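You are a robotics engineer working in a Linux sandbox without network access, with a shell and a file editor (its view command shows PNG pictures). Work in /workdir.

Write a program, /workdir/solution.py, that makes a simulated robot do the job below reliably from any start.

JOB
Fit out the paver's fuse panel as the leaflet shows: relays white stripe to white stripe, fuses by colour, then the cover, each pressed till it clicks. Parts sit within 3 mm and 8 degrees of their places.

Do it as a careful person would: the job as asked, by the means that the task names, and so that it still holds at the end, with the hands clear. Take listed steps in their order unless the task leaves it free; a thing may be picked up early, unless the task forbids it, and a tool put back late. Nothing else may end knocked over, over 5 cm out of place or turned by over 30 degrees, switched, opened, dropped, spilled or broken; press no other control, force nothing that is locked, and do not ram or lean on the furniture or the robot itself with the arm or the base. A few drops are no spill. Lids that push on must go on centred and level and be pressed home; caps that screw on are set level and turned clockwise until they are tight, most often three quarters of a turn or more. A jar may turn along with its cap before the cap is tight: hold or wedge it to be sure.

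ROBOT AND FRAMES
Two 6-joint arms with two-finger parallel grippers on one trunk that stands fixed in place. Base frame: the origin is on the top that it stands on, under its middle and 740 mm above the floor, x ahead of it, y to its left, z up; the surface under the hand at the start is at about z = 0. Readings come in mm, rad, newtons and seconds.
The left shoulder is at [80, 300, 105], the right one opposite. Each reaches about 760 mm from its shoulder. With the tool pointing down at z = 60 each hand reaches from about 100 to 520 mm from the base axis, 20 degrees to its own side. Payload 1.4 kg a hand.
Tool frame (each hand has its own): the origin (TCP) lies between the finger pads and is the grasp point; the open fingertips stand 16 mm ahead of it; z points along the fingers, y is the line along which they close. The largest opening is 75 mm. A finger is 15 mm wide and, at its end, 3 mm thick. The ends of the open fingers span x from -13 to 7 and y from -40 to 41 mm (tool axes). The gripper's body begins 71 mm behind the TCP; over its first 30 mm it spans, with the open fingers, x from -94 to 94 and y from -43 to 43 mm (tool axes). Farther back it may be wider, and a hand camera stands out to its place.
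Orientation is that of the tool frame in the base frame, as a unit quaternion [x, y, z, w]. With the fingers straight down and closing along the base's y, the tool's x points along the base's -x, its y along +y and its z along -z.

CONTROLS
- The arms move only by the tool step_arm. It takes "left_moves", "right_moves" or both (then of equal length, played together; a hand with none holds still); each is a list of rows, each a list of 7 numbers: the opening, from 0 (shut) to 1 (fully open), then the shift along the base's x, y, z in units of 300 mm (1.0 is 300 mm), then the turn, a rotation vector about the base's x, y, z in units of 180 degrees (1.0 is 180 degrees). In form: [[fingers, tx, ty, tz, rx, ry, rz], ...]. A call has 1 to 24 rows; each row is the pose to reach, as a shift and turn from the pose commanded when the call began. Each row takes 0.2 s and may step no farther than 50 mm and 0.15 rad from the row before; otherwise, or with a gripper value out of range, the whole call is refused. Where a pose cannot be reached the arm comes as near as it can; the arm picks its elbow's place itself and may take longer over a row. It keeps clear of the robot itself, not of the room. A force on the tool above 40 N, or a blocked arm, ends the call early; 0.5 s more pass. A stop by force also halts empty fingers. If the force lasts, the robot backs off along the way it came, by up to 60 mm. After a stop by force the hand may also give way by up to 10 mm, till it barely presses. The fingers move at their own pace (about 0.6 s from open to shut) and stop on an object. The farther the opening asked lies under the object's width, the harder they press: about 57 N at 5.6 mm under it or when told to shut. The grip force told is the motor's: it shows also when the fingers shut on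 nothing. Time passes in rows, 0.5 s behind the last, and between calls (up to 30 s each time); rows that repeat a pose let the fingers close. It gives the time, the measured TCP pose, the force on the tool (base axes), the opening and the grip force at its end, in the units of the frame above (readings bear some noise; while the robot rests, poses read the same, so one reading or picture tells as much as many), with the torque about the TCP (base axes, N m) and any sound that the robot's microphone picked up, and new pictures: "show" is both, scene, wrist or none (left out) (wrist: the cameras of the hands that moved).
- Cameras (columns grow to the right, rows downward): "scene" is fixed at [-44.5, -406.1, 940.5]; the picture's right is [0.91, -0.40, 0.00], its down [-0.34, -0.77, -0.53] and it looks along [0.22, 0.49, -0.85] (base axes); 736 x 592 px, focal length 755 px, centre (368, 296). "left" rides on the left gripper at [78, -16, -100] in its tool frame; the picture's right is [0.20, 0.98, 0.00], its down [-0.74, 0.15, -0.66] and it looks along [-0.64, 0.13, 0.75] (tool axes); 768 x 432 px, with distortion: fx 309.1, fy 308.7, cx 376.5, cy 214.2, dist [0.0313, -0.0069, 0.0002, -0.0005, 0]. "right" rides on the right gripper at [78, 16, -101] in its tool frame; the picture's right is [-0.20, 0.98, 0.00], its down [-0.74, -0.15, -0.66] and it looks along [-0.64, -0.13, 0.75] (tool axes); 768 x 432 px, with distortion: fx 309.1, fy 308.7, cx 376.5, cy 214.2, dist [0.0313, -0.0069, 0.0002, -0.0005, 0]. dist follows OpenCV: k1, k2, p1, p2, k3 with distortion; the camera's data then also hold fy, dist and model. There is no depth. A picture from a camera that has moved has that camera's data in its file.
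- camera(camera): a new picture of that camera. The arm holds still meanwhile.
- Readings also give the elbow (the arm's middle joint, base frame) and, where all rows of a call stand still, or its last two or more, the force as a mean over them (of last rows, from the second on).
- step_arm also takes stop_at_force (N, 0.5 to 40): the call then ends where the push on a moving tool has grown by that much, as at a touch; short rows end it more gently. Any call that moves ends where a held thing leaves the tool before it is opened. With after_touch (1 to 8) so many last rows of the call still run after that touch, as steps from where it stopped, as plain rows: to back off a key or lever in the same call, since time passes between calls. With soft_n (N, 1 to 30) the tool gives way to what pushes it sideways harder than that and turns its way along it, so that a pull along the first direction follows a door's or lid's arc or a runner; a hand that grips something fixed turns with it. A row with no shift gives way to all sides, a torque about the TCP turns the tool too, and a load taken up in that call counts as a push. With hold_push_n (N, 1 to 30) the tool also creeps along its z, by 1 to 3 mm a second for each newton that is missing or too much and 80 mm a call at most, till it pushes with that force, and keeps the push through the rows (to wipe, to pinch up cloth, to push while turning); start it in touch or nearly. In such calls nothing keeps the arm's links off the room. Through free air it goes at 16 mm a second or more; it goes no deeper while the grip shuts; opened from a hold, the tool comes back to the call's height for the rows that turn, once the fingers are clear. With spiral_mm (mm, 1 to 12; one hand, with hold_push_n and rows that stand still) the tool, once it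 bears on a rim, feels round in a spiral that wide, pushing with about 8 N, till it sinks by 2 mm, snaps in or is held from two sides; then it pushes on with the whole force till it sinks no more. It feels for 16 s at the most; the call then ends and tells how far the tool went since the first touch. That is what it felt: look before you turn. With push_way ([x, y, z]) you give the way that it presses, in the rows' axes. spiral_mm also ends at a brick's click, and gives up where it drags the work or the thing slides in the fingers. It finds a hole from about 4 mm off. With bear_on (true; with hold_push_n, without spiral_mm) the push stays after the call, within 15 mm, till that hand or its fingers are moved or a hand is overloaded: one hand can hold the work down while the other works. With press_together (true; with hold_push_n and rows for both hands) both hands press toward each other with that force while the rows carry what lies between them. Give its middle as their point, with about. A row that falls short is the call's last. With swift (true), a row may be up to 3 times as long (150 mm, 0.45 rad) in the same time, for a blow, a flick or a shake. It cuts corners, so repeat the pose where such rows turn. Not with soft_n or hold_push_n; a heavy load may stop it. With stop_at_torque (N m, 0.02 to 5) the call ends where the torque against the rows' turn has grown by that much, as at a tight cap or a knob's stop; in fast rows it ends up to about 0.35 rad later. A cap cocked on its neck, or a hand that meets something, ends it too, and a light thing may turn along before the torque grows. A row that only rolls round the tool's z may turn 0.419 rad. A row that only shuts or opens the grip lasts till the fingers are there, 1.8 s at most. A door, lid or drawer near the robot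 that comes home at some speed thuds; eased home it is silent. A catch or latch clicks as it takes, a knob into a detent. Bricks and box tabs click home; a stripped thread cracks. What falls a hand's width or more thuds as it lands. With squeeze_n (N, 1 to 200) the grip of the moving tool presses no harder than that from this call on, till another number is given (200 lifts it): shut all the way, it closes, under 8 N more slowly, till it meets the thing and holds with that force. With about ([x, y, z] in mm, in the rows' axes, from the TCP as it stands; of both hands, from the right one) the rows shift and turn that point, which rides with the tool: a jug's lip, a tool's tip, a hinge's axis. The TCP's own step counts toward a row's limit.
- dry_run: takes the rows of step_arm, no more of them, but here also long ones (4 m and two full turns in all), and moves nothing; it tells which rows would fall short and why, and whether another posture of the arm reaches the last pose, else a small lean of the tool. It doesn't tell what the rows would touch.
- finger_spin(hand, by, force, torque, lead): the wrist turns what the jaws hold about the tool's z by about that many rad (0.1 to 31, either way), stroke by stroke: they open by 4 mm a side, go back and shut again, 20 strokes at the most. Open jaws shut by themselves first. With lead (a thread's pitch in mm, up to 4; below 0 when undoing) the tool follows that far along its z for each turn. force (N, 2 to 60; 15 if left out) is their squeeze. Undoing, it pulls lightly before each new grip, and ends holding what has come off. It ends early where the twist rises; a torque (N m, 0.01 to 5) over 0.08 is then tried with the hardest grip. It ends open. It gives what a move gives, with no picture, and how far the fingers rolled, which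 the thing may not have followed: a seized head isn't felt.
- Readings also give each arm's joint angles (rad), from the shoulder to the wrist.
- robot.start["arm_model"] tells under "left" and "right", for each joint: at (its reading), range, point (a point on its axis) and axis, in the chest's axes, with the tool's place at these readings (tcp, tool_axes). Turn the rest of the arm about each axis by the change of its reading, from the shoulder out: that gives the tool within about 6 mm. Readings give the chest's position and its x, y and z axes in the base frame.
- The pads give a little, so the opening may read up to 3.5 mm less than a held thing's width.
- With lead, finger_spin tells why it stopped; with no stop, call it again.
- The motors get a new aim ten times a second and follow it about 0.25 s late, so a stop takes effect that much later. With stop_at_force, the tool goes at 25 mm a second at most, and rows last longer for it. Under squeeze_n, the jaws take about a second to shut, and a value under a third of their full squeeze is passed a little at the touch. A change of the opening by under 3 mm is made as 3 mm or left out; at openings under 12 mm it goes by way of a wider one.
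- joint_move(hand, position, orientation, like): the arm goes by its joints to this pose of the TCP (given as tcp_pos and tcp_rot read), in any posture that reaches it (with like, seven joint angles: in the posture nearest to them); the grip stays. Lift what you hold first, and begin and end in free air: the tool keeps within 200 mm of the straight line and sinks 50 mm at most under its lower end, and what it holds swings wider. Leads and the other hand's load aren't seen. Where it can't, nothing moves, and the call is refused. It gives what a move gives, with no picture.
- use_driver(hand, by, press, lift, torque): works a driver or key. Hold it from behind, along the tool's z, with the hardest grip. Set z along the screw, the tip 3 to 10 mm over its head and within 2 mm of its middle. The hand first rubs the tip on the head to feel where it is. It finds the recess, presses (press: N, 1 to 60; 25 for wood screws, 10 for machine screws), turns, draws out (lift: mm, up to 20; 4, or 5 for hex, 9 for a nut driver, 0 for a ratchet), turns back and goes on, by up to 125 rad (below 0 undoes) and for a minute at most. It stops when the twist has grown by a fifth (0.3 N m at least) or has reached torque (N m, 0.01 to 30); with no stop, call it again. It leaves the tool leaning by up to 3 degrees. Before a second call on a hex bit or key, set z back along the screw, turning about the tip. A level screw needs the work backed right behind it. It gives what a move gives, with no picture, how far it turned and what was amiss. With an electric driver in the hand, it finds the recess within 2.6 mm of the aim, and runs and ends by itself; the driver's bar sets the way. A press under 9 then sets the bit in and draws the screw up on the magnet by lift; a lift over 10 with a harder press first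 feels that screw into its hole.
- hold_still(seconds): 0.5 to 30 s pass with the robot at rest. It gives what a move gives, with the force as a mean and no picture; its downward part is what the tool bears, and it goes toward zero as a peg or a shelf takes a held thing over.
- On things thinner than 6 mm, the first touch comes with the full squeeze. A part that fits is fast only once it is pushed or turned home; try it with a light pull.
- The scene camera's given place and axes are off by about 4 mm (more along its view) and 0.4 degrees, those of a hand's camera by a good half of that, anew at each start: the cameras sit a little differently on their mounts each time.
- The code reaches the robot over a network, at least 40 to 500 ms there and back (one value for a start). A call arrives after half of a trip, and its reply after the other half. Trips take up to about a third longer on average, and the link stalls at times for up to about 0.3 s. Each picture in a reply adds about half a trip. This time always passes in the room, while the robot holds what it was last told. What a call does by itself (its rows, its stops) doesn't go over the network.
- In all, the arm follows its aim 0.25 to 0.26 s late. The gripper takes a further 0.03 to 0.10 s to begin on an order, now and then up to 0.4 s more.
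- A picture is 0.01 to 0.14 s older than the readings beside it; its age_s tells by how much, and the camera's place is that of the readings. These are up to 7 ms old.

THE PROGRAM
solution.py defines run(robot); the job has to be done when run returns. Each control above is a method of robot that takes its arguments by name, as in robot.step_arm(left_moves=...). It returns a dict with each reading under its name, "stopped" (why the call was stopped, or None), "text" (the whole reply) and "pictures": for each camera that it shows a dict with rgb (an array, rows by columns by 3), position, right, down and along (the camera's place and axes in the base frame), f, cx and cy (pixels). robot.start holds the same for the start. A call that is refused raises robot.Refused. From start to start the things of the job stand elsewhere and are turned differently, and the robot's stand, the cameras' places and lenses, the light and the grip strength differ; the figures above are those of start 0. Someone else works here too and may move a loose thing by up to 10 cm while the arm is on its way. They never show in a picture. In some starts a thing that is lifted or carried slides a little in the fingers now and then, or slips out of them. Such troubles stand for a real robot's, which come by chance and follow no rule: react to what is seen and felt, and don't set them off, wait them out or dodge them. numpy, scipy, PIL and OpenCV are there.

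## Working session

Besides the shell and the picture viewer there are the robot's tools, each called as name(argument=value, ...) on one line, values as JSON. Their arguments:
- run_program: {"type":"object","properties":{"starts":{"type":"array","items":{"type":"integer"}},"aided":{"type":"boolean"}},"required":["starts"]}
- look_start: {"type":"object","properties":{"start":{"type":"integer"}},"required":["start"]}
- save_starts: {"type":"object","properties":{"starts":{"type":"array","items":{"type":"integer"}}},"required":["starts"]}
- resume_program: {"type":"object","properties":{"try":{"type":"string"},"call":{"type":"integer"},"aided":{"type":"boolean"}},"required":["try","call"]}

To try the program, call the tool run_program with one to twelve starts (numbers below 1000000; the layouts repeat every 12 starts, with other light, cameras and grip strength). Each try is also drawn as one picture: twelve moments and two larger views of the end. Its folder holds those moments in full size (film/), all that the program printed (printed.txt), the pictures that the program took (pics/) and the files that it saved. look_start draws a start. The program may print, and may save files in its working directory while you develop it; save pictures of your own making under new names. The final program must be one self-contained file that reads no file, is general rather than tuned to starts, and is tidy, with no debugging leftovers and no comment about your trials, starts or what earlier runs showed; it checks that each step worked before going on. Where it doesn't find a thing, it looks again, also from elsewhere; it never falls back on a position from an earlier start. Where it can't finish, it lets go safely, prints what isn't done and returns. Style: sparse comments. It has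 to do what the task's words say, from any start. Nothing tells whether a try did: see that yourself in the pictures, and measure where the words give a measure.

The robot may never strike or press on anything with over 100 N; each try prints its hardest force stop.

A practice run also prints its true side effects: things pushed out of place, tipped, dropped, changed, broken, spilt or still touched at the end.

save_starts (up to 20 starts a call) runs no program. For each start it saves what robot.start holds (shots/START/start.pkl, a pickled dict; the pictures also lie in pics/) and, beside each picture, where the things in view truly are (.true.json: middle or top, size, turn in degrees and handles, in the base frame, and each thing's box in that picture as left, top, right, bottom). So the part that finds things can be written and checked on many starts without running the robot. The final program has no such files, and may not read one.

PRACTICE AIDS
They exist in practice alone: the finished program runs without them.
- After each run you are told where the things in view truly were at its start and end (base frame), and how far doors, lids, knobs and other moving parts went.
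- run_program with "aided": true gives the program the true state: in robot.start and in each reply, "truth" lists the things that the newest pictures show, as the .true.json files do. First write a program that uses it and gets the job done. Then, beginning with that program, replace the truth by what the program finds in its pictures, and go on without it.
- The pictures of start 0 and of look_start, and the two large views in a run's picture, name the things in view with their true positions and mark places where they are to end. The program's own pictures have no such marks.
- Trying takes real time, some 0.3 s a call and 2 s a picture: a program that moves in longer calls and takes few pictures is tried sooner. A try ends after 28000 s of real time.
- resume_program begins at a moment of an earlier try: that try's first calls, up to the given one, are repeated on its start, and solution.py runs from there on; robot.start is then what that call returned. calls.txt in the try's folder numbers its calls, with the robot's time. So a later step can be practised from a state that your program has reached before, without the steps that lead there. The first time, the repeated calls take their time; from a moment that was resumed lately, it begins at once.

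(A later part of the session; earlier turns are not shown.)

```bash
cd /workdir; cat src/h_find.py src/g_bench.py
```

```text
# ---------------------------------------------------------------- finding things

CHART_X, CHART_Y = np.arange(-520., 270., 4.), np.arange(-640., 640., 4.)
LEVELS = (4., 14., 26., 40., 54.)


class Finder(Bench):
    """Finds the rack, the leaflet and the parts in the pictures."""

    def screens(self, view):
        return Room(PANEL[:3] + self.fixtures + robot_boxes(self.stand) + view.screens)

    def clarity(self, view, points):
        """How well each point shows in a view; zero where it is hidden."""
        eye = view.pose[:3, 3]
        shown = ((points - eye) @ view.pose[:3, 2] > 40) & view.sees(view.project(points))
        shown[shown] = ~self.screens(view).hides(eye, points[shown])
        return shown * (250 / norm(eye - points, axis=1)) ** 2 * np.maximum(unit(eye - points)[:, 2], 0)

    def witnesses(self, points, count):
        """The views that show some points best, from different sides."""
        sights, chosen = [view.pose[:3, 3] - points.mean(0) for view in self.views], []
        values = np.array([self.clarity(view, points) for view in self.views])
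        values = values.mean(1) * (values > 0).mean(1)
        while len(chosen) < count and values.max() > .02:
            k = int(values.argmax())
            chosen.append(self.views[k])
            values *= [min(1., angle(sight, sights[k]) / 25) ** 2 for sight in sights]
        return chosen

    def chart(self, paints, levels):
        """Per paint and level, a map of how well the views agree that the paint is there."""
        cells = np.array([grid(CHART_X, CHART_Y, z) for z in levels])
        total, maps = np.full(cells.shape[:3], .03), {paint: np.zeros(cells.shape[:3]) for paint in paints}
        for view in self.views:
            pixels, masks = view.project(cells), paint_masks(view)
            weight = view.sees(pixels) * 1.
            weight[weight > 0] = np.sqrt(self.clarity(view, cells[weight > 0]))
            total += weight
            for paint in paints:
                maps[paint] += weight * view.sample(pixels, masks[paint]().astype(np.float32))
        return {paint: (maps[paint] / total).astype(np.float32) for paint in paints}

    def find_bar(self, shape, colour, patches, least=-1.):
        """The merit and pose of a long thing on the table, from the (paint, weight, half width, from, to) on it."""
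        top, yaws = -shape.lo[2], range(0, 180, 6)
        maps = self.chart({patch[0] for patch in patches}, [top])
        offsets, cells = grid(*[np.arange(-160., 161., 4.)] * 2, 0), grid(CHART_X, CHART_Y, top)
        match = np.zeros((len(yaws), *cells.shape[:2]))
        for layer, yaw in zip(match, yaws):
            x, y, _ = np.abs(np.moveaxis(offsets @ rz(yaw), -1, 0))
            for paint, weight, half, near, far in patches:
                kernel = ((x < half) & (y >= near) & (y < far)).astype(np.float32)
                layer += weight * cv2.filter2D(maps[paint][0], -1, kernel / kernel.sum())
        match[:, apply(inv(self.stand), cells)[..., 0] < -30] = -1
        best = (.3, None)
        for _ in range(6):
            k, i, j = np.unravel_index(match.argmax(), match.shape)
            if match[k, i, j] < least:
                break
            match[:, norm(cells - cells[i, j], axis=2) < 50] = -1
            pose = frame(rz(yaws[k]), cells[i, j])
            views = self.witnesses(apply(pose, corners(shape.lo, shape.hi) * (1, 1, 0)), 5)
            if views and best[0] < .55:
                evidence = [Evidence(view, shape, colour, apply(pose, shape.middle), 30) for view in views]
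                fits = [refine(evidence, pose @ shift(0, y), (4, 4, 0, 0, 0, 2), (3., 1.5, .5)) for y in (-12, 0, 12)]
                pose = max(fits, key=second)[0]
                say('bar', colour, pose[:3, 3], heading(pose[:, 0]), np.array(quality(evidence, pose)), len(views))
                best = max(best, (quality(evidence, pose)[0] * (1 - .25 * (len(views) == 1)), pose), key=first)
        return best

    def find_askew(self, near):
        """The same for a cover that has fallen onto something, from the two labels on its top."""
        levels, labels, best = np.arange(30., 115., 7.), [], (0., None)
        for z, layer in zip(levels, self.chart({'yellow'}, levels)['yellow']):
            layer = cv2.blur(layer, (9, 9))
            i, j = np.nonzero((layer > .35) & (layer == cv2.dilate(layer, np.ones((15, 15)))))
            labels += [point for point in np.c_[CHART_X[i], CHART_Y[j], np.full(len(i), z)] if norm(point - near) < 260]
        seeds = np.array([frame(rz(heading(a - b) - 90) @ rx(90 - angle(a - b, UP)) @ ry(roll), (a + b) / 2)
                          for a, b in itertools.combinations(labels, 2) if abs(norm(a - b) - 2 * LABEL_Y) < 12
                          for roll in range(-45, 46, 15)])
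        views = self.witnesses(near + corners((-60, -60, 65), (60, 60, 65)), 5)
        if len(seeds) and len(views) > 1:
            evidence = [Evidence(view, COVER, 'dark', near + 30 * UP, 150) for view in views]
            for seed in best_seeds(evidence, seeds, 4, 4.):
                pose, _ = refine(evidence, seed, (3, 3, 3, 1.5, 6, 1.5), (3., 1.5, .7, .4), seed[:3, :3])
                say('askew', pose[:3, 3], pose[:3, 2], np.array(quality(evidence, pose)), len(views), len(seeds))
                if apart(COVER, pose, nearest_rest(COVER, pose)) > 4:
                    best = max(best, (.95 * quality(evidence, pose)[0], pose), key=first)
        return best

    def find_fixtures(self):
        """Puts the true leaflet and rack in the place of the room that was kept free for them."""
        seeds = np.array([frame(rz(yaw), (x, y, 0)) @ frame(ry(-60))
                          for x in range(50, 230, 15) for y in range(-300, 300, 20) for yaw in range(-35, 36, 7)])
        board = grid(np.arange(100, 201, 50), np.arange(-300, 201, 100), 60).reshape(-1, 3)
        evidence = [Evidence(view, LEAFLET, 'pale', board.mean(0), 300) for view in self.witnesses(board, 6)]
        if evidence:
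            pose = max((refine(evidence, seed, (8, 12, 0, 0, 0, 4), (8., 4., 2., 1.))
                        for seed in best_seeds(evidence, seeds, 3, 10.)), key=second)[0]
            say('leaflet', pose[:3, 3], heading(pose[:, 0]), np.array(quality(evidence, pose)))
            if quality(evidence, pose)[0] > .2:
                self.fixtures.append(box(pose, (0, -214, -160), (308, 214, 0), 3.))
                self.fixtures.append(box(pose @ frame(ry(60)), (0, -214, 0), (200, 214, 6), 3.))
                self.unseen.pop()
        _, pose = self.find_bar(RACK, 'pale', [('pale', 2, 20, 0, 118), ('pale', -2, 40, 0, 150)])
        if pose is not None:
            self.fixtures += [box(pose, RACK.lo, RACK.hi), box(pose, (-21, -138, -18), (21, 138, -13)),
                              box(pose, (-6, -133, -18), (6, 133, -8))]

    def judge(self, part, point):
        """Fits a part near a point; gives its merit and its pose."""
        views = self.witnesses(point + corners((-10, -10, 2), (10, 10, 8)), 4)
        if not views:
            return 0., ORIGIN
        evidence = [Evidence(view, part.shape, part.colour, point) for view in views]
        pose = fit_loose(evidence, point)
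        outline, filled, _ = quality(evidence, pose)
        say('  fit', part.name, apply(pose, part.shape.middle), pose[:3, 2], len(views), float(outline), float(filled))
        odd = apart(part.shape, pose, nearest_rest(part.shape, pose)) > 1
        return outline * min(1., filled / .6) * (1 - .15 * odd) * (1 - .25 * (len(views) == 1)), pose

    def candidates(self, part, maps, taken):
        """Points where the views agree on a part's colour, the likeliest first."""
        size, power = (3, 1) if part.shape is FUSE else (5, 4 if part.colour == 'grey' else 2)
        likely = np.array([(cv2.blur(level, (size,) * 2) - 1.2 * cv2.blur(level, (3 * size + 6,) * 2)) * (1 - z / 120)
                           for level, z in zip(maps[part.colour] ** power, LEVELS)])
        if part.shape is RELAY:
            likely *= .3 + .7 * ramp(cv2.dilate(cv2.blur(maps['brass'][1], (2, 2)), np.ones((13, 13))), .05, .3)
        k, i, j = np.nonzero(likely > .04)
        points = np.c_[CHART_X[i], CHART_Y[j], np.array(LEVELS)[k]]
        gaps = taken.distances(points).min(0)
        borne = (points[:, 2] < LEVELS[-1]) | (gaps < 25)
        values = likely[k, i, j] * borne * ramp(gaps, -4, 3 if part.shape is FUSE else 12)
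        if part.near is not None:
            values *= 1 + 4 * ramp(norm((points - part.near)[:, :2], axis=1), 120, 30)
        while values.max(initial=0) > .04:
            point = points[values.argmax()]
            say('  try', part.name, point, float(values.max()))
            values[norm((points - point)[:, :2], axis=1) < 22] = 0
            yield point

    def find_small(self, parts):
        maps, fits = self.chart({'brass'} | {part.colour for part in parts}, LEVELS), {}
        for part in parts:
            shape, best = part.shape, (.33, None)
            others = PANEL + robot_boxes(self.stand) + self.part_boxes()
            taken = Room(others + self.fixtures)
            solids = Room([TABLE, *others, *((T, half, 0.) for T, half, _ in self.fixtures)])
            for point in itertools.islice(self.candidates(part, maps, taken), 24):
                key = (part.name, *point)
                merit, pose = fits[key] = fits.get(key) or self.judge(part, point)
                floats = solids.distances(apply(pose, shape.hull)).min() > 6
                if solids.distances(apply(pose, shape.middle)[None]).min() > .6 * shape.half.min():
                    best = max(best, (merit * (1 - .3 * floats), pose), key=first)
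                if best[0] > .5:
                    break
            part.place(best[1])

    def find_cover(self, near):
        """A cover that has been lost may lie on its back, so it has to show its labels."""
        patches = [('yellow', 1, 20, 82, 112), ('dark', .5, 26, 0, 76)]
        if near is None:
            return self.find_bar(COVER, 'dark', patches)[1]
        return max(self.find_bar(COVER, 'dark', patches, .56), self.find_askew(near), key=first)[1]

    def find(self, parts):
        for part in parts:
            if part.shape is COVER:
                part.pose = self.find_cover(part.near)
        small = [part for part in parts if part.shape is not COVER]
        if small:
            self.find_small(sorted(small, key=lambda part: part.shape is RELAY))


# ---------------------------------------------------------------- looking round

TABLE = box(ORIGIN, (-3000, -3000, -500), (3000, 3000, 0))
PANEL = [box(ORIGIN, (-55, -165, -9), (55, 165, 10)), box(ORIGIN, (-29.5, -126.5, 0), (29.5, 126.5, 28)),
         box(ORIGIN, (-26, -122.5, 0), (26, 122.5, BLOCK_TOP)), box(ORIGIN, (-7, -144, 0), (7, 144, 31))]
BACK_OF_BENCH = [box(ORIGIN, (275, -1500, 0), (1500, 1500, 215)), box(ORIGIN, (412, -1500, 0), (1500, 1500, 1500))]
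CLUTTER = box(ORIGIN, (-3000, -3000, 0), (3000, 3000, 45))
LEAFLET_ROOM = box(shift(55) @ frame(ry(25)), (0, -420, -50), (300, 260, 310))


class Bench:
    """What is known of the work place, and the ways to learn more."""

    def __init__(self, robot):
        self.robot = robot
        self.arms = [Arm(robot, 'left'), Arm(robot, 'right')]
        self.stand = np.eye(4)
        self.fixtures, self.unseen = [], [LEAFLET_ROOM]
        self.parts, self.views = [], []
        self.rng = np.random.default_rng(1)

    def part_boxes(self, without=None):
        return [box(part.pose, part.shape.foot, part.shape.hi + .3)
                for part in self.parts if part is not without and part.pose is not None]

    def boxes(self, without=None):
        fixed = [TABLE, *PANEL, *BACK_OF_BENCH, *self.fixtures, *self.unseen]
        return fixed + robot_boxes(self.stand) + robot_bounds(self.stand) + self.part_boxes(without)

    def other(self, arm):
        return self.arms[arm is self.arms[0]]

    def room(self, arm):
        lost = [box(shift(*part.near[:2]), (-110, -110, 0), (110, 110, 100)) for part in self.parts
                if part.shape is COVER and part.pose is None and part.held is None and part.near is not None]
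        return Room([*self.boxes(), CLUTTER, *lost, *arm_boxes(self.other(arm))])

    def go(self, arm, q, margin, **options):
        if arm.lost:
            arm.reset()
        for share in (1, 3, .3):
            path = route(arm, q, self.room(arm), share * margin)
            with contextlib.suppress(Barred):
                if path:
                    return arm.send(arm.lead(path), wary=True, **options)
        raise Barred('there is no clear way')

    def park(self, arm):
        if np.abs(arm.q - arm.home).max() > 5:
            self.go(arm, arm.home, 15., hold=0)

    def travel(self, arm, q, margin=15., **options):
        if q is None:
            raise Trouble('out of reach')
        self.park(self.other(arm))
        try:
            self.go(arm, q, margin, **options)
        except Barred:
            self.park(arm)
            self.go(arm, q, margin, **options)

    def look(self, arm):
        """Takes a picture, and lets the panel in it improve the arm's calibration."""
        view = arm.view()
        view.screens = arm_boxes(self.other(arm))
        F = arm.predict(view.q)[1]
        F = F[:3] + np.cross(F[3:].T, -view.pose[:3, 3]).T
        reach = 2.5 * np.sqrt(np.trace(F @ arm.doubt @ F.T))
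        held = [box(arm.pose() @ arm.part.held, arm.part.shape.foot, arm.part.shape.hi, 2.)] if arm.part else []
        fitted = Room([TABLE, *held, *self.part_boxes()])
        usable = view.sees(view.project(MARKS[:, :3])) & ~fitted.hides(view.pose[:3, 3], MARKS[:, :3])
        if reach > 25:
            panel = find_panel(view, self.stand)
            if panel is not None:
                view.pose, reach, usable = inv(panel) @ view.pose, 8., np.ones(len(MARKS), bool)
        sighting = sight_panel(view, usable, reach) if reach <= 25 and usable.sum() >= 8 else None
        if sighting is not None:
            say('sight', arm.name, 'reach', reach, gap(sighting[0] @ inv(arm.eye()), arm.pose(view.q)) * [1, 1, 1, 57, 57, 57])
            sighted, info = sighting
            weight = np.linalg.solve(np.eye(6) + info * np.repeat([.3, .0012], 3) ** 2, info)
            arm.sightings.append((view.q, sighted, weight))
            arm.calibrate()
        view.pose = arm.predict(view.q)[0]
        note(pose=view.pose, q=view.q)
        return view

    def locate_panel(self):
        """Draws both hands in and finds the panel, which is the frame for all that follows."""
        views = [View(self.robot.start['pictures']['scene'])]
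        for arm in self.arms:
            views.append(arm.view())
            arm.reset()
            arm.opening = 0.
        for turn in (0, -30, -55, -10):
            for arm in self.arms:
                arm.send(arm.lead([arm.posture(turn, 200, 205, 12)]), hold=2)
            for attempt in range(2):
                panel = next((T for T in (find_panel(view, self.stand) for view in views) if T is not None), None)
                if panel is not None:
                    self.stand = self.arms[0].stand = self.arms[1].stand = inv(panel)
                    return self.choose_homes()
                views = [arm.view() for arm in self.arms] if attempt == 0 else []
        raise Trouble('the panel is nowhere to be seen')

    def choose_homes(self):
        room = Room(self.boxes())
        for arm in self.arms:
            homes = [arm.posture(65, out, height, 17) for out, height in ((290, 220), (240, 270), (190, 280))]
            homes = np.clip(homes, arm.limits[:, 0] + 3, arm.limits[:, 1] - 3)
            arm.home = max(homes, key=lambda q: min(room.gaps(arm, q, 40).min(), 40))

    def lookouts(self, arm, count, targets, distance, margin):
        """Safe joint angles that put one of the targets in the clear part of the hand's picture."""
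        room, found = self.room(arm), []
        for _ in range(60 * count):
            target = targets[self.rng.integers(len(targets))]
            swing = heading(target - apply(arm.base(), (60, 300 * arm.side, 0)))
            yaw, pitch, roll, right, down, far = self.rng.uniform(
                (-115, -25, -25, -.6, -.5, distance[0]), (115, 35, 25, .6, -.25, distance[1]))
            seen_at = apply(arm.eye(), far * unit(np.array([right, down, 1])))
            q = arm.solve(tool(target, swing + yaw, pitch, roll) @ shift(*-seen_at), 6.)
            if q is not None and room.gaps(arm, q, 40).min() > margin:
                found.append(q)
                if len(found) == count:
                    break
        return found

    def cells(self):
        """Places on the table within reach of a hand."""
        cells = grid(np.arange(-500, 200, 25), np.arange(-600, 601, 25), 12).reshape(-1, 3)
        x, y, _ = apply(inv(self.stand), cells).T
        inside = (x > -40) & (np.abs(y) < 520) & (np.hypot(x - 60, np.abs(y) - 300) < 620)
        return cells[inside & (Room(robot_boxes(self.stand)).distances(cells).min(0) > 0)]

    def coverage(self, arm, qs, cells):
        """How well each cell shows from each set of joint angles."""
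        view = arm.blinkered(self.robot.start['pictures'][arm.name], 0, 12)
        screens = Room(PANEL[:3] + robot_boxes(self.stand) + arm_boxes(self.other(arm)))
        for q in qs:
            view.pose = arm.pose(q) @ arm.eye()
            rays = view.pose[:3, 3] - cells
            shown = view.sees(view.project(cells)) & ~screens.hides(view.pose[:3, 3], cells)
            yield shown * np.minimum(1, (350 / norm(rays, axis=1)) ** 2 * (unit(rays)[:, 2] / .7) ** 2)

    def explore(self, arm, cells, need):
        """Takes pictures till the arm is calibrated and the cells on its side have been seen."""
        self.park(self.other(arm))
        own = apply(inv(self.stand), cells)[:, 1] * arm.side > -40
        qs = self.lookouts(arm, 120, cells[own], (240, 380), 30) if own.any() else []
        if len(arm.sightings) < 9:
            qs += self.lookouts(arm, 80, MARKS[:18, :3], (200, 330), 30)
        shown = list(self.coverage(arm, qs, np.vstack([MARKS[:, :3], cells])))
        noise = np.diag(np.repeat([.5, .002], 3) ** 2)

        def gain(k):
            marks, table = shown[k][:len(MARKS)], shown[k][len(MARKS):]
            value = 15 * np.minimum(table, need)[own].sum() / max(own.sum(), 1)
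            if len(arm.sightings) < 9 and (marks > .6).sum() >= 16:
                F = arm.predict(qs[k])[1]
                value += 1 + .3 * np.linalg.slogdet(np.linalg.solve(noise, F @ arm.doubt @ F.T + noise))[1]
                value += marks.sum() * (not arm.sightings)
            return value

        for _ in range(min(24, len(qs))):
            gains = np.array([gain(k) for k in range(len(qs))])
            if gains.max() < .45:
                break
            k = int(np.argmax(gains * (1 - norm(np.array(qs) - arm.q, axis=1) / 500)))
            q, table = qs.pop(k), shown.pop(k)[len(MARKS):]
            with contextlib.suppress(Trouble):
                self.travel(arm, q, 25, hold=3, show='wrist')
                self.views.append(self.look(arm))
                need -= np.minimum(table, need)

    def survey(self):
        cells = self.cells()
        need = np.full(len(cells), 2.)
        for arm in self.arms[::-1]:
            self.explore(arm, cells, need)
            if len(arm.sightings) < 5:
                raise Trouble('the panel shows too badly to calibrate the arms on')
        say('views', len(self.views), 'uncovered', int((need > 1).sum()), 'of', len(cells))
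        true = np.array([arm.pose(arm.start)[:3, 3] for arm in self.arms])
        read = np.array([chain(arm.start, arm.side)[0][:3, 3] for arm in self.arms])
        R = rz(heading(true[0] - true[1]) - heading(read[0] - read[1]))
        self.stand = frame(R, (true.mean(0) - R @ read.mean(0)) * (1, 1, 0))
        for view in self.views:
            view.pose = view.arm.predict(view.q)[0]

    def close_up(self, point, distance):
        """Adds a picture of a point, from another side than the other views."""
        best, screens = [], Room(PANEL[:3] + robot_boxes(self.stand))
        for arm in self.arms:
            for q in self.lookouts(arm, 40, [point], (distance, distance + 90), 18):
                eye = (arm.pose(q) @ arm.eye())[:3, 3]
                if not screens.hides(eye, point[None] + 4 * UP)[0]:
                    novelty = min([60.] + [angle(eye - point, view.pose[:3, 3] - point) for view in self.views])
                    busy = np.abs(self.other(arm).q - self.other(arm).home).max() > 5
                    value = (novelty - norm(eye - point) / 4 - abs(angle(eye - point, UP) - 30) / 1.5
                             - norm(q - arm.q) / 12 - 20 * busy)
                    best.append((value, arm, q))
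        if not best:
            raise Trouble('no place to look from')
        _, arm, q = max(best, key=first)
        self.travel(arm, q, hold=3, show='wrist')
        self.views.append(self.look(arm))
```

```bash
cd /workdir; cat src/j_work.py; cat src/f_parts.py
```

```text
# ---------------------------------------------------------------- the work

# Heights over its seat at which a part meets the panel, and under which it has entered.
MOUTH = {FUSE: 12.4, RELAY: 9.5, COVER: 8.}
ENTERED = {FUSE: 7.8, RELAY: 7., COVER: 4.5}
PUSHES = {FUSE: (4, 8, 11, 14, 17, 20, 23, 26), RELAY: (5, 10, 15, 19, 23, 27, 31), COVER: (4, 9, 13, 17, 21, 25, 29)}
FEELS = [(0, 0), (0, 0), (0, 1.2), (0, -1.2), (1.2, 0), (-1.2, 0)]
PIVOT_LEAD = 10.
DRAG_FORCE = 1.8
TIME_LIMIT = 5000.


def over_panel(point):
    return Room(PANEL).distances(point[None] * (1, 1, 0)).min() < 0


class Fitter(Finder):
    """Carries out the steps, and checks each of them."""

    def holder(self, part):
        return next((arm for arm in self.arms if arm.part is part), None)

    def search(self, part):
        """Looks for a part round where it was last known, then all over the table."""
        self.views = []
        for distance in (200, 240, 280) if part.near is not None else ():
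            with contextlib.suppress(Trouble):
                self.close_up(part.near, distance)
            if len(self.views) > 1:
                self.find([part])
            if part.pose is not None:
                return
        self.survey()
        self.find([part])
        if part.pose is None:
            raise Trouble('it is nowhere to be seen')

    def recheck(self, part, view):
        """Updates the pose of a part that should lie where it did; gives how far it has changed."""
        shape, before = part.shape, part.pose
        evidence = [Evidence(view, shape, part.colour, part.middle(), 25)]
        odd, turn = apart(shape, before, nearest_rest(shape, before)) > 1, 200 / shape.radius
        ranges = [spaced(6, 3), spaced(6, 3), [0], [0], [0], spaced(2.1 * turn, turn)]
        spread = (1.5, 1.5, odd, 2 * odd, 2 * odd, turn / 3)
        pose, _ = fit_near(evidence, before, shape.middle, np.eye(3), ranges, spread)
        earlier, part.surprise = part.surprise, []
        if earlier and norm(apply(pose, shape.middle) - part.middle()) < 6:
            pose = way_round(evidence + earlier, pose, 0.)
        outline, filled, shown = quality(evidence, pose)
        say('recheck', part.name, apart(shape, before, pose), np.array([outline, filled, shown]), audit(part, pose))
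        note(fit=(part.name, pose), before=before)
        sought, part.near = part.near is not None and norm(part.near - part.middle()) < 6, None
        moved = min(apart(shape, T, pose) for T in turned(shape, before))
        painted = outline * min(1., filled / .4) > (.25 if sought else .5) and not (odd and moved > 6)
        glaring = outline > (.4 if sought else .6) and apart(shape, before, pose) < 4
        if shown > .25 and not painted and not glaring:
            part.near, part.pose = part.middle(), None
            if sought:
                raise Trouble('it shows too badly from there')
            return np.inf
        part.place(pose if shown > .25 else before)
        change = apart(shape, before, part.pose)
        part.surprise = evidence if change > 6 else []
        return change

    def held_evidence(self, arm):
        part, view, hand = arm.part, copy.copy(self.look(arm)), arm.pose()
        view.blind = np.zeros_like(view.blind)
        view.hide(apply(hand, hand_pieces(0)[2]), 2)
        note(hand=hand, before=part.held)
        return [Evidence(view, part.shape, part.colour, apply(hand @ part.held, part.shape.middle), 40)]

    def measure(self, arm, trust):
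        """Finds out how a part lies between the fingers."""
        part = arm.part
        if abs(part.held[1, 2]) > .9 and part.shape is FUSE:
            part.held = shift(0, part.held[1, 2] * (arm.width + .7) / 2 - part.held[1, 3]) @ part.held
        elif not -4 < arm.width - span(part.shape, part.held) < 3:
            raise Trouble('it has slipped')
        held, found = fit_held(self.held_evidence(arm), arm.pose(), part.held, PINCH, trust)
        say('measure', part.name, apart(part.shape, part.held, held), 'lean %.0f' % lean(held), held[:3, 3].round(1), float(found), audit(part, arm.pose() @ held))
        note(fit=(part.name, arm.pose() @ held))
        if found < .35 or arm.width < 3.5:
            raise Trouble('it has slipped')
        part.held = held

    def unmoved(self, arm):
        """Whether the held part lies in the fingers as it did; if not, it is measured anew, off the dark panel."""
        part = arm.part
        held, found = track_held(self.held_evidence(arm), arm.pose(), part.held)
        say('track', part.name, apart(part.shape, part.held, held), 'lean %.0f' % lean(held), held[:3, 3].round(1), float(found), audit(part, arm.pose() @ held))
        note(fit=(part.name, arm.pose() @ held))
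        if arm.width > 3.5 and found > .42 and apart(part.shape, part.held, held) < 1.3 + part.shape.radius / 100:
            part.held = held
            return True
        if over_panel(arm.pose()[:3, 3]):
            arm.slide(raised(arm.pose(), max(0., 110 - arm.pose()[2, 3])), 10.)
            arm.slide(shift(-80) @ arm.pose(), hold=3)
        self.measure(arm, .7)
        return False

    def hover(self, arm, T, show='wrist'):
        self.travel(arm, arm.solve(raised(T, HOVER), 1.))
        with contextlib.suppress(Trouble):
            arm.reset()
        say('  reset', arm.aim - arm.q)
        arm.send([], 1, show)

    def carry(self, arm, T):
        """Brings the held part over a pose of the tool; tells whether it has stayed as it was in the fingers."""
        self.hover(arm, T)
        return self.unmoved(arm)

    def descend(self, arm, T, heights, tip=FINGERTIPS, **options):
        for height in heights:
            goal = raised(T, height)
            arm.slide(goal, 8.)
            short, push = apply(arm.pose(), tip)[2] - apply(goal, tip)[2], arm.force[2]
            if short > 12 or (short > 6 and push > 7) or (height > 5 and push > 12):
                raise Trouble('something is in the way')
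            arm.settle(goal, tip, **options)
            say('  down', height, gap(arm.pose() @ shift(*tip), goal @ shift(*tip)) * [1, 1, 1, 57, 57, 57])

    def rise(self, arm, **options):
        arm.slide(raised(arm.pose(), HOVER), 10., **options)

    def release(self, arm, pose, spare):
        part = arm.part
        part.pose, part.held, arm.part = pose, None, None
        arm.grip(min(arm.width + spare, 75.))
        self.rise(arm)

    def take(self, part, arm, goal):
        grip, opening = goal
        arm.opening = opening / 75
        self.hover(arm, part.pose @ grip.tool)
        if self.recheck(part, self.look(arm)) > 6:
            return
        T = part.pose @ grip.tool
        self.descend(arm, T, (26, 13), within=1.2, tries=2)
        self.descend(arm, T, (0,), within=1., tries=3)
        off = np.clip(apply(inv(arm.pose()) @ T, PAD) - PAD, -6, 6) * (1, 0, 1)
        arm.grip(0, 6)
        say('gripped', arm.width, grip.span)
        rolled = part.shape is FUSE and abs(arm.width - 2 * FUSE.half[1]) < 1.3
        if not rolled and not -(15 if grip.span > 30 and part.shape is FUSE else 4) < arm.width - grip.span < 2.5:
            part.near, part.pose = part.middle(), None
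            arm.grip(opening)
            raise Trouble('the fingers missed it')
        part.pose, part.held, arm.part = None, shift(*off) @ grip.held, part
        self.rise(arm, hold=3, show='wrist')
        self.measure(arm, .5)

    def drag(self, part, arm, goal):
        touch, way = goal
        arm.opening = 0.
        self.hover(arm, part.pose @ touch)
        if self.recheck(part, self.look(arm)) > 6:
            return
        T = part.pose @ touch
        self.descend(arm, T, (20, 6), within=1.5, tries=2)
        part.dragged_from.append(part.middle())
        part.near, part.pose = part.middle() + way, None
        part.failures.append((arm, T))
        pressed = raised(T, -max(5., DRAG_FORCE * arm.softness(apply(T, FINGERTIPS))))
        arm.slide(pressed, 3., hold=2)
        say('  touched', gap(arm.pose(), T), float(pressed[2, 3] - T[2, 3]))
        arm.follow([shift(*share * way) @ pressed for share in np.linspace(0, 1, 13)[1:]])
        say('  dragged', gap(arm.pose(), T), way, arm.force)
        self.rise(arm)

    def lower(self, part, arm, T):
        self.descend(arm, T, (16, 4), apply(part.held, part.shape.middle), within=2., tries=1)
        arm.slide(raised(T, -1.5), 2.)

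    def set_down(self, part, arm, pose):
        if self.carry(arm, pose @ inv(part.held)):
            self.lower(part, arm, pose @ inv(part.held))
            self.release(arm, nearest_rest(part.shape, arm.pose() @ part.held), 16)

    def pivot(self, part, arm, y):
        """Lets a loosely held fuse swing down; the soft arm has to lead its path to get the push."""
        if self.carry(arm, shift(PIVOT_GAP) @ pivot_path(part.held, y)[0]):
            path, tips = pivot_path(part.held, y), apply(part.held, (0, 0, FUSE.bottom))
            self.descend(arm, shift(PIVOT_GAP) @ path[0], (12, 0), tips, within=1.5, tries=2)
            arm.grip(0, squeeze=2)
            arm.follow([shift(x) @ path[0] for x in np.linspace(PIVOT_GAP, -PIVOT_LEAD, 5)[1:]]
                       + [shift(-PIVOT_LEAD) @ T for T in path[1:]])
            say('  pivoted', gap(arm.pose(), path[-1]) * [1, 1, 1, 57, 57, 57], arm.reply[arm.name + '_finger_force'])
            arm.grip(0)
            part.held = pivoted(part.held)
            arm.slide(shift(6, 0, HOVER) @ arm.pose(), 10., hold=3, show='wrist')
            self.measure(arm, .25)

    def bear_down(self, arm, T, tip, forces, entered=np.inf):
        """Pushes harder and harder till there is a click; gives the heights over T at the touch and at the end."""
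        def miss():
            return apply(arm.pose(), tip) - apply(T, tip)

        clicks, heights = arm.clicks, []
        with contextlib.suppress(Trouble):
            for force in forces:
                arm.push(T, tip, force, hold=2)
                say('  push', force, gap(arm.pose() @ shift(*tip), T @ shift(*tip)) * [1, 1, 1, 57, 57, 57], arm.reply.get('heard'))
                heights.append(miss()[2])
                blocked = len(heights) > 2 and heights[-1] > entered
                if arm.clicks > clicks or blocked or heights[-1] < -7 or norm(miss()[:2]) > 11:
                    break
        arm.push(T, tip, 1., hold=2)
        return (heights + [miss()[2]])[0], miss()[2]

    def insert(self, part, arm, seat):
        shape, mouth = part.shape, MOUTH[part.shape]
        if not self.carry(arm, seat @ inv(part.held)):
            return

        def line_up(heights, **options):
            T, tip = shift(*feel) @ seat @ inv(part.held), apply(part.held, (0, 0, shape.bottom))
            self.descend(arm, T, heights, tip, lever=max(50., 1.6 * shape.radius), **options)
            return T, tip

        for attempt, feel in enumerate(FEELS):
            line_up((mouth + 5,) if attempt else (mouth + 18, mouth + 5), within=1.5, tries=2)
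            arm.send([], 2, 'wrist')
            if not self.unmoved(arm):
                return
            T, tip = line_up((mouth + 2.5,), within=.55, tries=12)
            clicks = arm.clicks
            arm.slide(raised(T, mouth - 3), 2.)
            touch, height = self.bear_down(arm, T, tip, PUSHES[shape], ENTERED[shape] + 2.5 * (attempt % 2))
            part.fitted = arm.clicks > clicks
            say('inserted', part.fitted, float(touch), gap(arm.pose() @ part.held, seat) * [1, 1, 1, 57, 57, 57])
            if part.fitted or -7 < height < ENTERED[shape] - 1:
                self.release(arm, seat if part.fitted else raised(seat, max(height, 0)), 17 if shape is COVER else 8)
                return None if part.fitted else self.press(part, arm, T, seat)
            # Where the part met the panel tells its distance from the camera better than a picture does.
            sight = unit(apply(part.held, shape.middle) - arm.eye()[:3, 3])
            early = touch - mouth - np.clip(touch - mouth, -.7, .7)
            part.held = shift(*sight * np.clip(early, -3, 2)) @ part.held
            arm.slide(raised(arm.pose(), 8), 4.)
        raise Trouble('it will not go in')

    def press(self, part, arm, T, seat):
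        """Presses a part that has entered its place home with the shut fingers."""
        top, clicks = frame(T[:3, :3], seat[:3, 3]) @ shift(*-FINGERTIPS), arm.clicks
        arm.grip(0)
        self.descend(arm, top, (MOUTH[part.shape] + 3,), within=.8, tries=6)
        arm.slide(raised(top, part.pose[2, 3] - seat[2, 3] - 1), 3.)
        self.bear_down(arm, top, FINGERTIPS, (4, 9, 14, 19, 23, 27, 30))
        part.fitted = arm.clicks > clicks
        say('pressed', part.fitted, gap(arm.pose(), top))
        self.rise(arm)
        if not part.fitted:
            raise Trouble('it did not click')
        part.pose = seat

    def put_away(self, arm):
        """Gets rid of a held part on a free spot, where it can be looked for; it may meet the table early."""
        part = arm.part
        for _ in range(3):
            step = Plan(self, part).anywhere(arm) if arm.part else NO_WAY
            if step.kind:
                part.failures.append((arm, step.tool))
                with contextlib.suppress(Trouble):
                    self.hover(arm, step.tool, None)
                    with contextlib.suppress(Trouble):
                        self.lower(part, arm, step.tool)
                    part.near = apply(arm.pose() @ part.held, part.shape.middle)
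                    self.release(arm, None, 16)

    def recover(self, arm, trouble):
        """Finds out whether a hand still has its part, and gets it into free air."""
        part = arm.part
        if part:
            with contextlib.suppress(Trouble):
                arm.grip(0)
            if arm.width < 3.5:
                below = arm.pose()[:3, 3] * (1, 1, 0)
                part.near, part.held, arm.part = below + BLOCK_TOP * UP * over_panel(below), None, None
        if arm.pose()[2, 3] < (130 if part and part.shape is COVER else 100):
            with contextlib.suppress(Trouble):
                self.rise(arm)
        if arm.part and 'slipped' in str(trouble):
            self.put_away(arm)

    def work_on(self, part):
        """Takes step after step with one part, till it is fitted or has given trouble too often."""
        troubles = 0
        for count in range(24):
            if part.fitted or troubles > 2 or max(arm.reply['time_s'] for arm in self.arms) > TIME_LIMIT:
                break
            step = NO_WAY
            try:
                if part.pose is None and part.held is None:
                    self.search(part)
                step = Plan(self, part).next_step(self.holder(part))
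                if step.kind is None:
                    part.near, part.pose = part.near if part.pose is None else part.middle(), None
                    raise Trouble('there is no way to bring it to its place')
                say('==', part.name, step.kind, step.arm.name, float(step.cost), step.tool[:3, 3].round(), 'tilt %.0f' % angle(step.tool[:3, 2], -UP), 't=%d' % step.arm.reply['time_s'])
                getattr(self, step.kind)(part, step.arm, step.goal)
                if count > 10:
                    part.failures.append((step.arm, step.tool))
            except Trouble as trouble:
                print(f'{part.name}: {trouble}')
                troubles += .3 if isinstance(trouble, Barred) else 1
                if step.kind:
                    part.failures.append((step.arm, step.tool))
                    self.recover(step.arm, trouble)
        if self.holder(part):
            self.put_away(self.holder(part))

    def seen_in_place(self, part, view):
        """Whether a picture shows a part in its seat; None where it does not show the seat."""
        top = apply(part.pose, part.shape.inside * (1, 1, 0))
        if not self.clarity(view, top).all():
            return None
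        paint = view.sample(view.project(top), paint_masks(view)[part.colour]().astype(np.float32)).mean()
        outline = quality([Evidence(view, part.shape, part.colour, part.middle())], part.pose)[0]
        say('  look over', part.name, float(outline), float(paint))
        return outline > .22 or paint > (.9 if part.colour == 'grey' else .38)

    def look_over(self):
        """Checks by eye that the parts which have clicked home are all there."""
        self.views = []
        for part in [part for part in self.parts if part.fitted]:
            signs = [self.seen_in_place(part, view) for view in self.views]
            for _ in range(3):
                if not any(signs):
                    with contextlib.suppress(Trouble):
                        self.close_up(part.pose[:3, 3], 170)
                        signs.append(self.seen_in_place(part, self.views[-1]))
            if not any(signs) and signs.count(False) > 1:
                print(f'{part.name}: it is not in its place')
                part.fitted, part.pose, part.near = False, None, None

    def do_job(self):
        self.locate_panel()
        self.survey()
        self.find_fixtures()
        self.find(self.parts)
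        say('found', [(part.name[:3], part.pose is not None and audit(part, part.pose)) for part in self.parts])
        missing = [part for part in self.parts if part.pose is None]
        if missing:
            self.survey()
            self.find(missing)
        relays, fuses, cover = ([part for part in self.parts if part.shape is shape] for shape in (RELAY, FUSE, COVER))
        for part in relays * 3 + fuses * 3:
            self.work_on(part)
        self.look_over()
        for part in relays + fuses:
            self.work_on(part)
        if all(part.fitted for part in relays + fuses):
            for part in cover * 3:
                self.work_on(part)


def run(robot):
    fitter = Fitter(robot)
    fitter.parts = ([Part(RELAY, *place) for place in zip(SOCKET_COLOURS, SOCKET_Y)]
                    + [Part(FUSE, *place) for place in zip(SLOT_COLOURS, SLOT_Y)] + [Part(COVER, 'dark')])
    note(fitter=watch(fitter))
    try:
        fitter.do_job()
    except Trouble as trouble:
        print(trouble)
    for arm in fitter.arms:
        with contextlib.suppress(Trouble):
            fitter.park(arm)
    missing = [part.name for part in fitter.parts if not part.fitted]
    print('Not fitted: ' + ', '.join(missing) if missing else 'The panel is fitted out.')


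# ---------------------------------------------------------------- the parts
# A part's frame: the middle of its head, z up when it is fitted, x across the panel.

def prong(x, y, half_x, half_y, top, bottom):
    edges = plate((x - half_x, y - half_y, bottom), (x + half_x, y + half_y, top), 4.5)
    return [e for e in edges if min(e[0][2], e[1][2]) < top - .1]


FUSE = Shape((-14.3, -3.7, -21.6), (14.3, 3.7, 0), 6., bottom=-34.4, extras=[
    ('steel', 1.1, [e for x in (-8.2, 8.2) for e in prong(x, 0, 4.3, 0, -21.6, -34.4)])])
PINS = ((-10.2, 0, 0, 3.1), (6.2, 0, 3.1, 0), (0, 8.6, 3.1, 0), (0, -8.6, 3.1, 0))
RELAY = Shape((-13.9, -13.9, -28), (13.9, 13.9, 0), 6., bottom=-38., extras=[
    ('brass', 1.2, [e for pin in PINS for e in prong(*pin, -28, -38)]),
    ('ink', 1., plate((-12.3, -10.5, 0), (-7.3, 10.5, 0), 5.5, 1))],
    pins=[(*pin[:2], z) for pin in PINS for z in (-30.5, -33.5, -36.5)])
LABEL_Y = 96.8
COVER = Shape((-29.3, -127.3, -36), (29.3, 127.3, 0), 15., extras=[
    ('yellow', 1.5, [e for y in (-LABEL_Y, LABEL_Y) for e in plate((-22, y - 17.2, 0), (22, y + 17.2, 0), 9., 1)])])
RACK = Shape((-20.5, -114, -18), (20.5, 114, 0), 20., extras=[
    ('slit', 1., [e for y in range(-95, 96, 38) for e in plate((-13, y - .8, 0), (13, y + .8, 0), 9., 1)])])
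LEAFLET = Shape((3, -212, -2), (305, 212, 0), 30.)

CUBE_TURNS = Rotation.create_group('O').as_matrix().round()
LYING = [rx(90), rx(-90), ry(90), ry(-90)]
RESTS = {FUSE: [rx(90), rx(-90)], RELAY: [np.eye(3), *LYING, rx(180)], COVER: [np.eye(3)]}
NAMES = {FUSE: 'fuse', RELAY: 'relay', COVER: 'cover'}
SEATED = {FUSE: 58., RELAY: 54., COVER: 64.}


def resting(shape, R, x, y):
    """The pose on the table of a part so turned, with the middle of its body over (x, y)."""
    low = (shape.hull @ R[2]).min() - .4 * (shape is FUSE)
    return frame(R, (x - R[0] @ shape.middle, y - R[1] @ shape.middle, -low))


def nearest_rest(shape, pose):
    rest = max(RESTS[shape], key=lambda R: R[2] @ pose[2, :3])
    return resting(shape, rz(heading((pose[:3, :3] @ rest.T)[:, 0])) @ rest, *apply(pose, shape.middle)[:2])


def apart(shape, A, B):
    """How far the body's corners lie from each other in two poses."""
    points = corners(shape.lo, shape.hi)
    return norm(apply(A, points) - apply(B, points), axis=1).max()


class Part:
    """Its pose is known on the table or in the panel; in a hand, `held` is its pose in the tool's frame."""

    def __init__(self, shape, colour, y=0.):
        self.shape, self.colour = shape, colour
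        self.name = NAMES[shape] if shape is COVER else f'{colour} {NAMES[shape]}'
        self.seats = [frame(rz(a), (0, y, SEATED[shape])) for a in ((0,) if shape is RELAY else (0, 180))]
        self.pose = self.held = self.near = None
        self.fitted = False
        self.failures, self.dragged_from, self.surprise = [], [], []

    def place(self, pose):
        """A fuse that stands on the rack or right over a slot has its blades down in it, out of sight."""
        if pose is not None and self.shape is FUSE and pose[2, 2] < -.8:
            x, y, z = apply(pose, FUSE.middle)
            slotted = z > 40 and abs(x) < 4 and np.abs(y - SLOT_Y).min() < 4 and abs(pose[0, 0]) > .97
            if slotted or (18 < z < 40 and abs(x) > 60):
                pose = pose @ frame(rx(180), 2 * FUSE.middle)
        self.pose = pose

    def middle(self):
        return apply(self.pose, self.shape.middle)


def turned(shape, pose):
    """The pose with the body turned in place by every quarter turn."""
    return np.array([pose @ frame(R, shape.middle - R @ shape.middle) for R in CUBE_TURNS])


def fit_loose(evidence, point):
    """The pose of a part that lies or stands somehow near a point."""
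    shape = evidence[0].shape
    if shape is FUSE:
        tilts, yaws, levels = [rx(90), rx(60), rx(120), ry(90), np.eye(3)], range(0, 360, 18), point[2:]
    else:
        tilts, yaws, levels = [np.eye(3), rx(-90)], range(0, 360, 18), (14, 24) if point[2] < 35 else (24, 50)
    places = np.vstack([grid(point[0] + spaced(8, 4), point[1] + spaced(8, 4), z).reshape(-1, 3) for z in levels])
    seeds = np.array([frame(R, p - R @ shape.middle) for R in [rz(a) @ t for a in yaws for t in tilts] for p in places])
    fits = [refine(evidence, seed, (2, 2, 2, 7, 7, 7)) for seed in best_seeds(evidence[:3], seeds, 3, 2.)]
    pose = max(fits, key=second)[0]
    seeds = turned(shape, pose)
    fits = [refine(evidence, seeds[k], (1, 1, 1, 2, 2, 2), (1., .4)) for k in np.argsort(-verdict(evidence, seeds))[:4]]
    pose, rate = fits[verdict(evidence, [fit[0] for fit in fits]).argmax()]
    rest = nearest_rest(shape, pose)
    if apart(shape, rest, pose) < 5:
        rest, rest_rate = refine(evidence, rest, (1, 1, 0, 0, 0, 2), (1., .4))
        pose = rest if rest_rate > .88 * rate else pose
    return pose


def way_round(evidence, pose, margin=.07):
    """The pose, or the same body turned in place where that fits the pictures clearly better."""
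    shape = evidence[0].shape
    poses = turned(shape, pose)[np.abs(np.abs(CUBE_TURNS) @ shape.half - shape.half).max(1) < 1]
    rates, now = verdict(evidence, poses), verdict(evidence, [pose])[0]
    say('  way round', float(now), np.sort(rates)[::-1][:3].round())
    return poses[rates.argmax()] if rates.max() - now > margin * abs(now) else pose


def grounded(shape, pose, eye):
    """The pose moved along the line of sight till it rests on the table."""
    rest, middle = nearest_rest(shape, pose), apply(pose, shape.middle)
    slide = (middle - eye) * (apply(rest, shape.middle) - middle)[2] / (middle - eye)[2]
    return shift(*slide[:2]) @ rest


def fit_near(evidence, pose, pivot, axes, ranges, spread, count=3):
    """The best pose within ranges of shifts and turns, which favours the expected one, and its rating."""
    steps = np.array(list(itertools.product(*ranges)), float)
    seeds = varied(pose, pivot, axes, steps)
    tolls = 6 * np.square(steps / np.maximum(np.abs(steps).max(0), 1e-3)).sum(1)
    rates, fits = rating(evidence, seeds, 1.2) - tolls, []
    for _ in range(count):
        k = rates.argmax()
        rates[(np.abs(steps - steps[k]) / np.repeat([5, 2.3 * max(spread[3:])], 3)).max(1) < 1] = -np.inf
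        fit, rate = refine(evidence, seeds[k], spread, (1., .4, .25), axes, 1.5)
        fits.append((fit, rate - tolls[k]))
    best = max(fits, key=second)
    flipped = way_round(evidence, best[0])
    if flipped is best[0]:
        return best
    if not spread[2]:
        flipped = grounded(evidence[0].shape, flipped, evidence[0].view.pose[:3, 3])
    fits = [best, refine(evidence, flipped, spread, (1., .4, .25), axes, 1.5)]
    return fits[verdict(evidence, [fit[0] for fit in fits]).argmax()]


def sight_axes(evidence, hand, held):
    """Across the line of sight to a held part, nearly along the fingers' closing, and along that line."""
    along = unit(apply(hand @ held, evidence[0].shape.middle) - evidence[0].view.pose[:3, 3])
    across = unit(np.cross(hand[:3, 1], along))
    return np.c_[across, np.cross(along, across), along]


def fit_held(evidence, hand, held, pinch, trust):
    """How a part lies in the fingers now. One picture tells its distance badly, so that is only trusted in part."""
    shape, pose, point = evidence[0].shape, hand @ held, apply(inv(held), pinch)
    turn = min(6., 200 / shape.radius)

    def within(shifts, swing, count):
        ranges = [shifts, [0], shifts, [0], spaced(swing * turn, turn), [0]]
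        return fit_near(evidence, pose, point, hand[:3, :3], ranges, (1.5, .5, 1.5, .7, turn / 1.5, .7), count)

    near, far = within(spaced(6, 2), 2, 3), within(spaced(12, 3), 20 if shape is FUSE else 6, 6)
    fit = far[0] if far[1] > 1.05 * near[1] + 12 else near[0]
    along = sight_axes(evidence, hand, inv(hand) @ fit)[:, 2]
    depth = (apply(fit, point) - apply(pose, point)) @ along
    return inv(hand) @ shift(*-along * (1 - trust) * np.clip(depth, -5, 5)) @ fit, quality(evidence, fit)[0]


def track_held(evidence, hand, held):
    """The same for a part that should not have moved."""
    axes = sight_axes(evidence, hand, held)
    fit, _ = refine(evidence, hand @ held, (1.5, .5, .25, .5, 1.2, .5), (1.5, .7, .3), axes, 2.5)
    return inv(hand) @ fit, quality(evidence, fit)[0]
```

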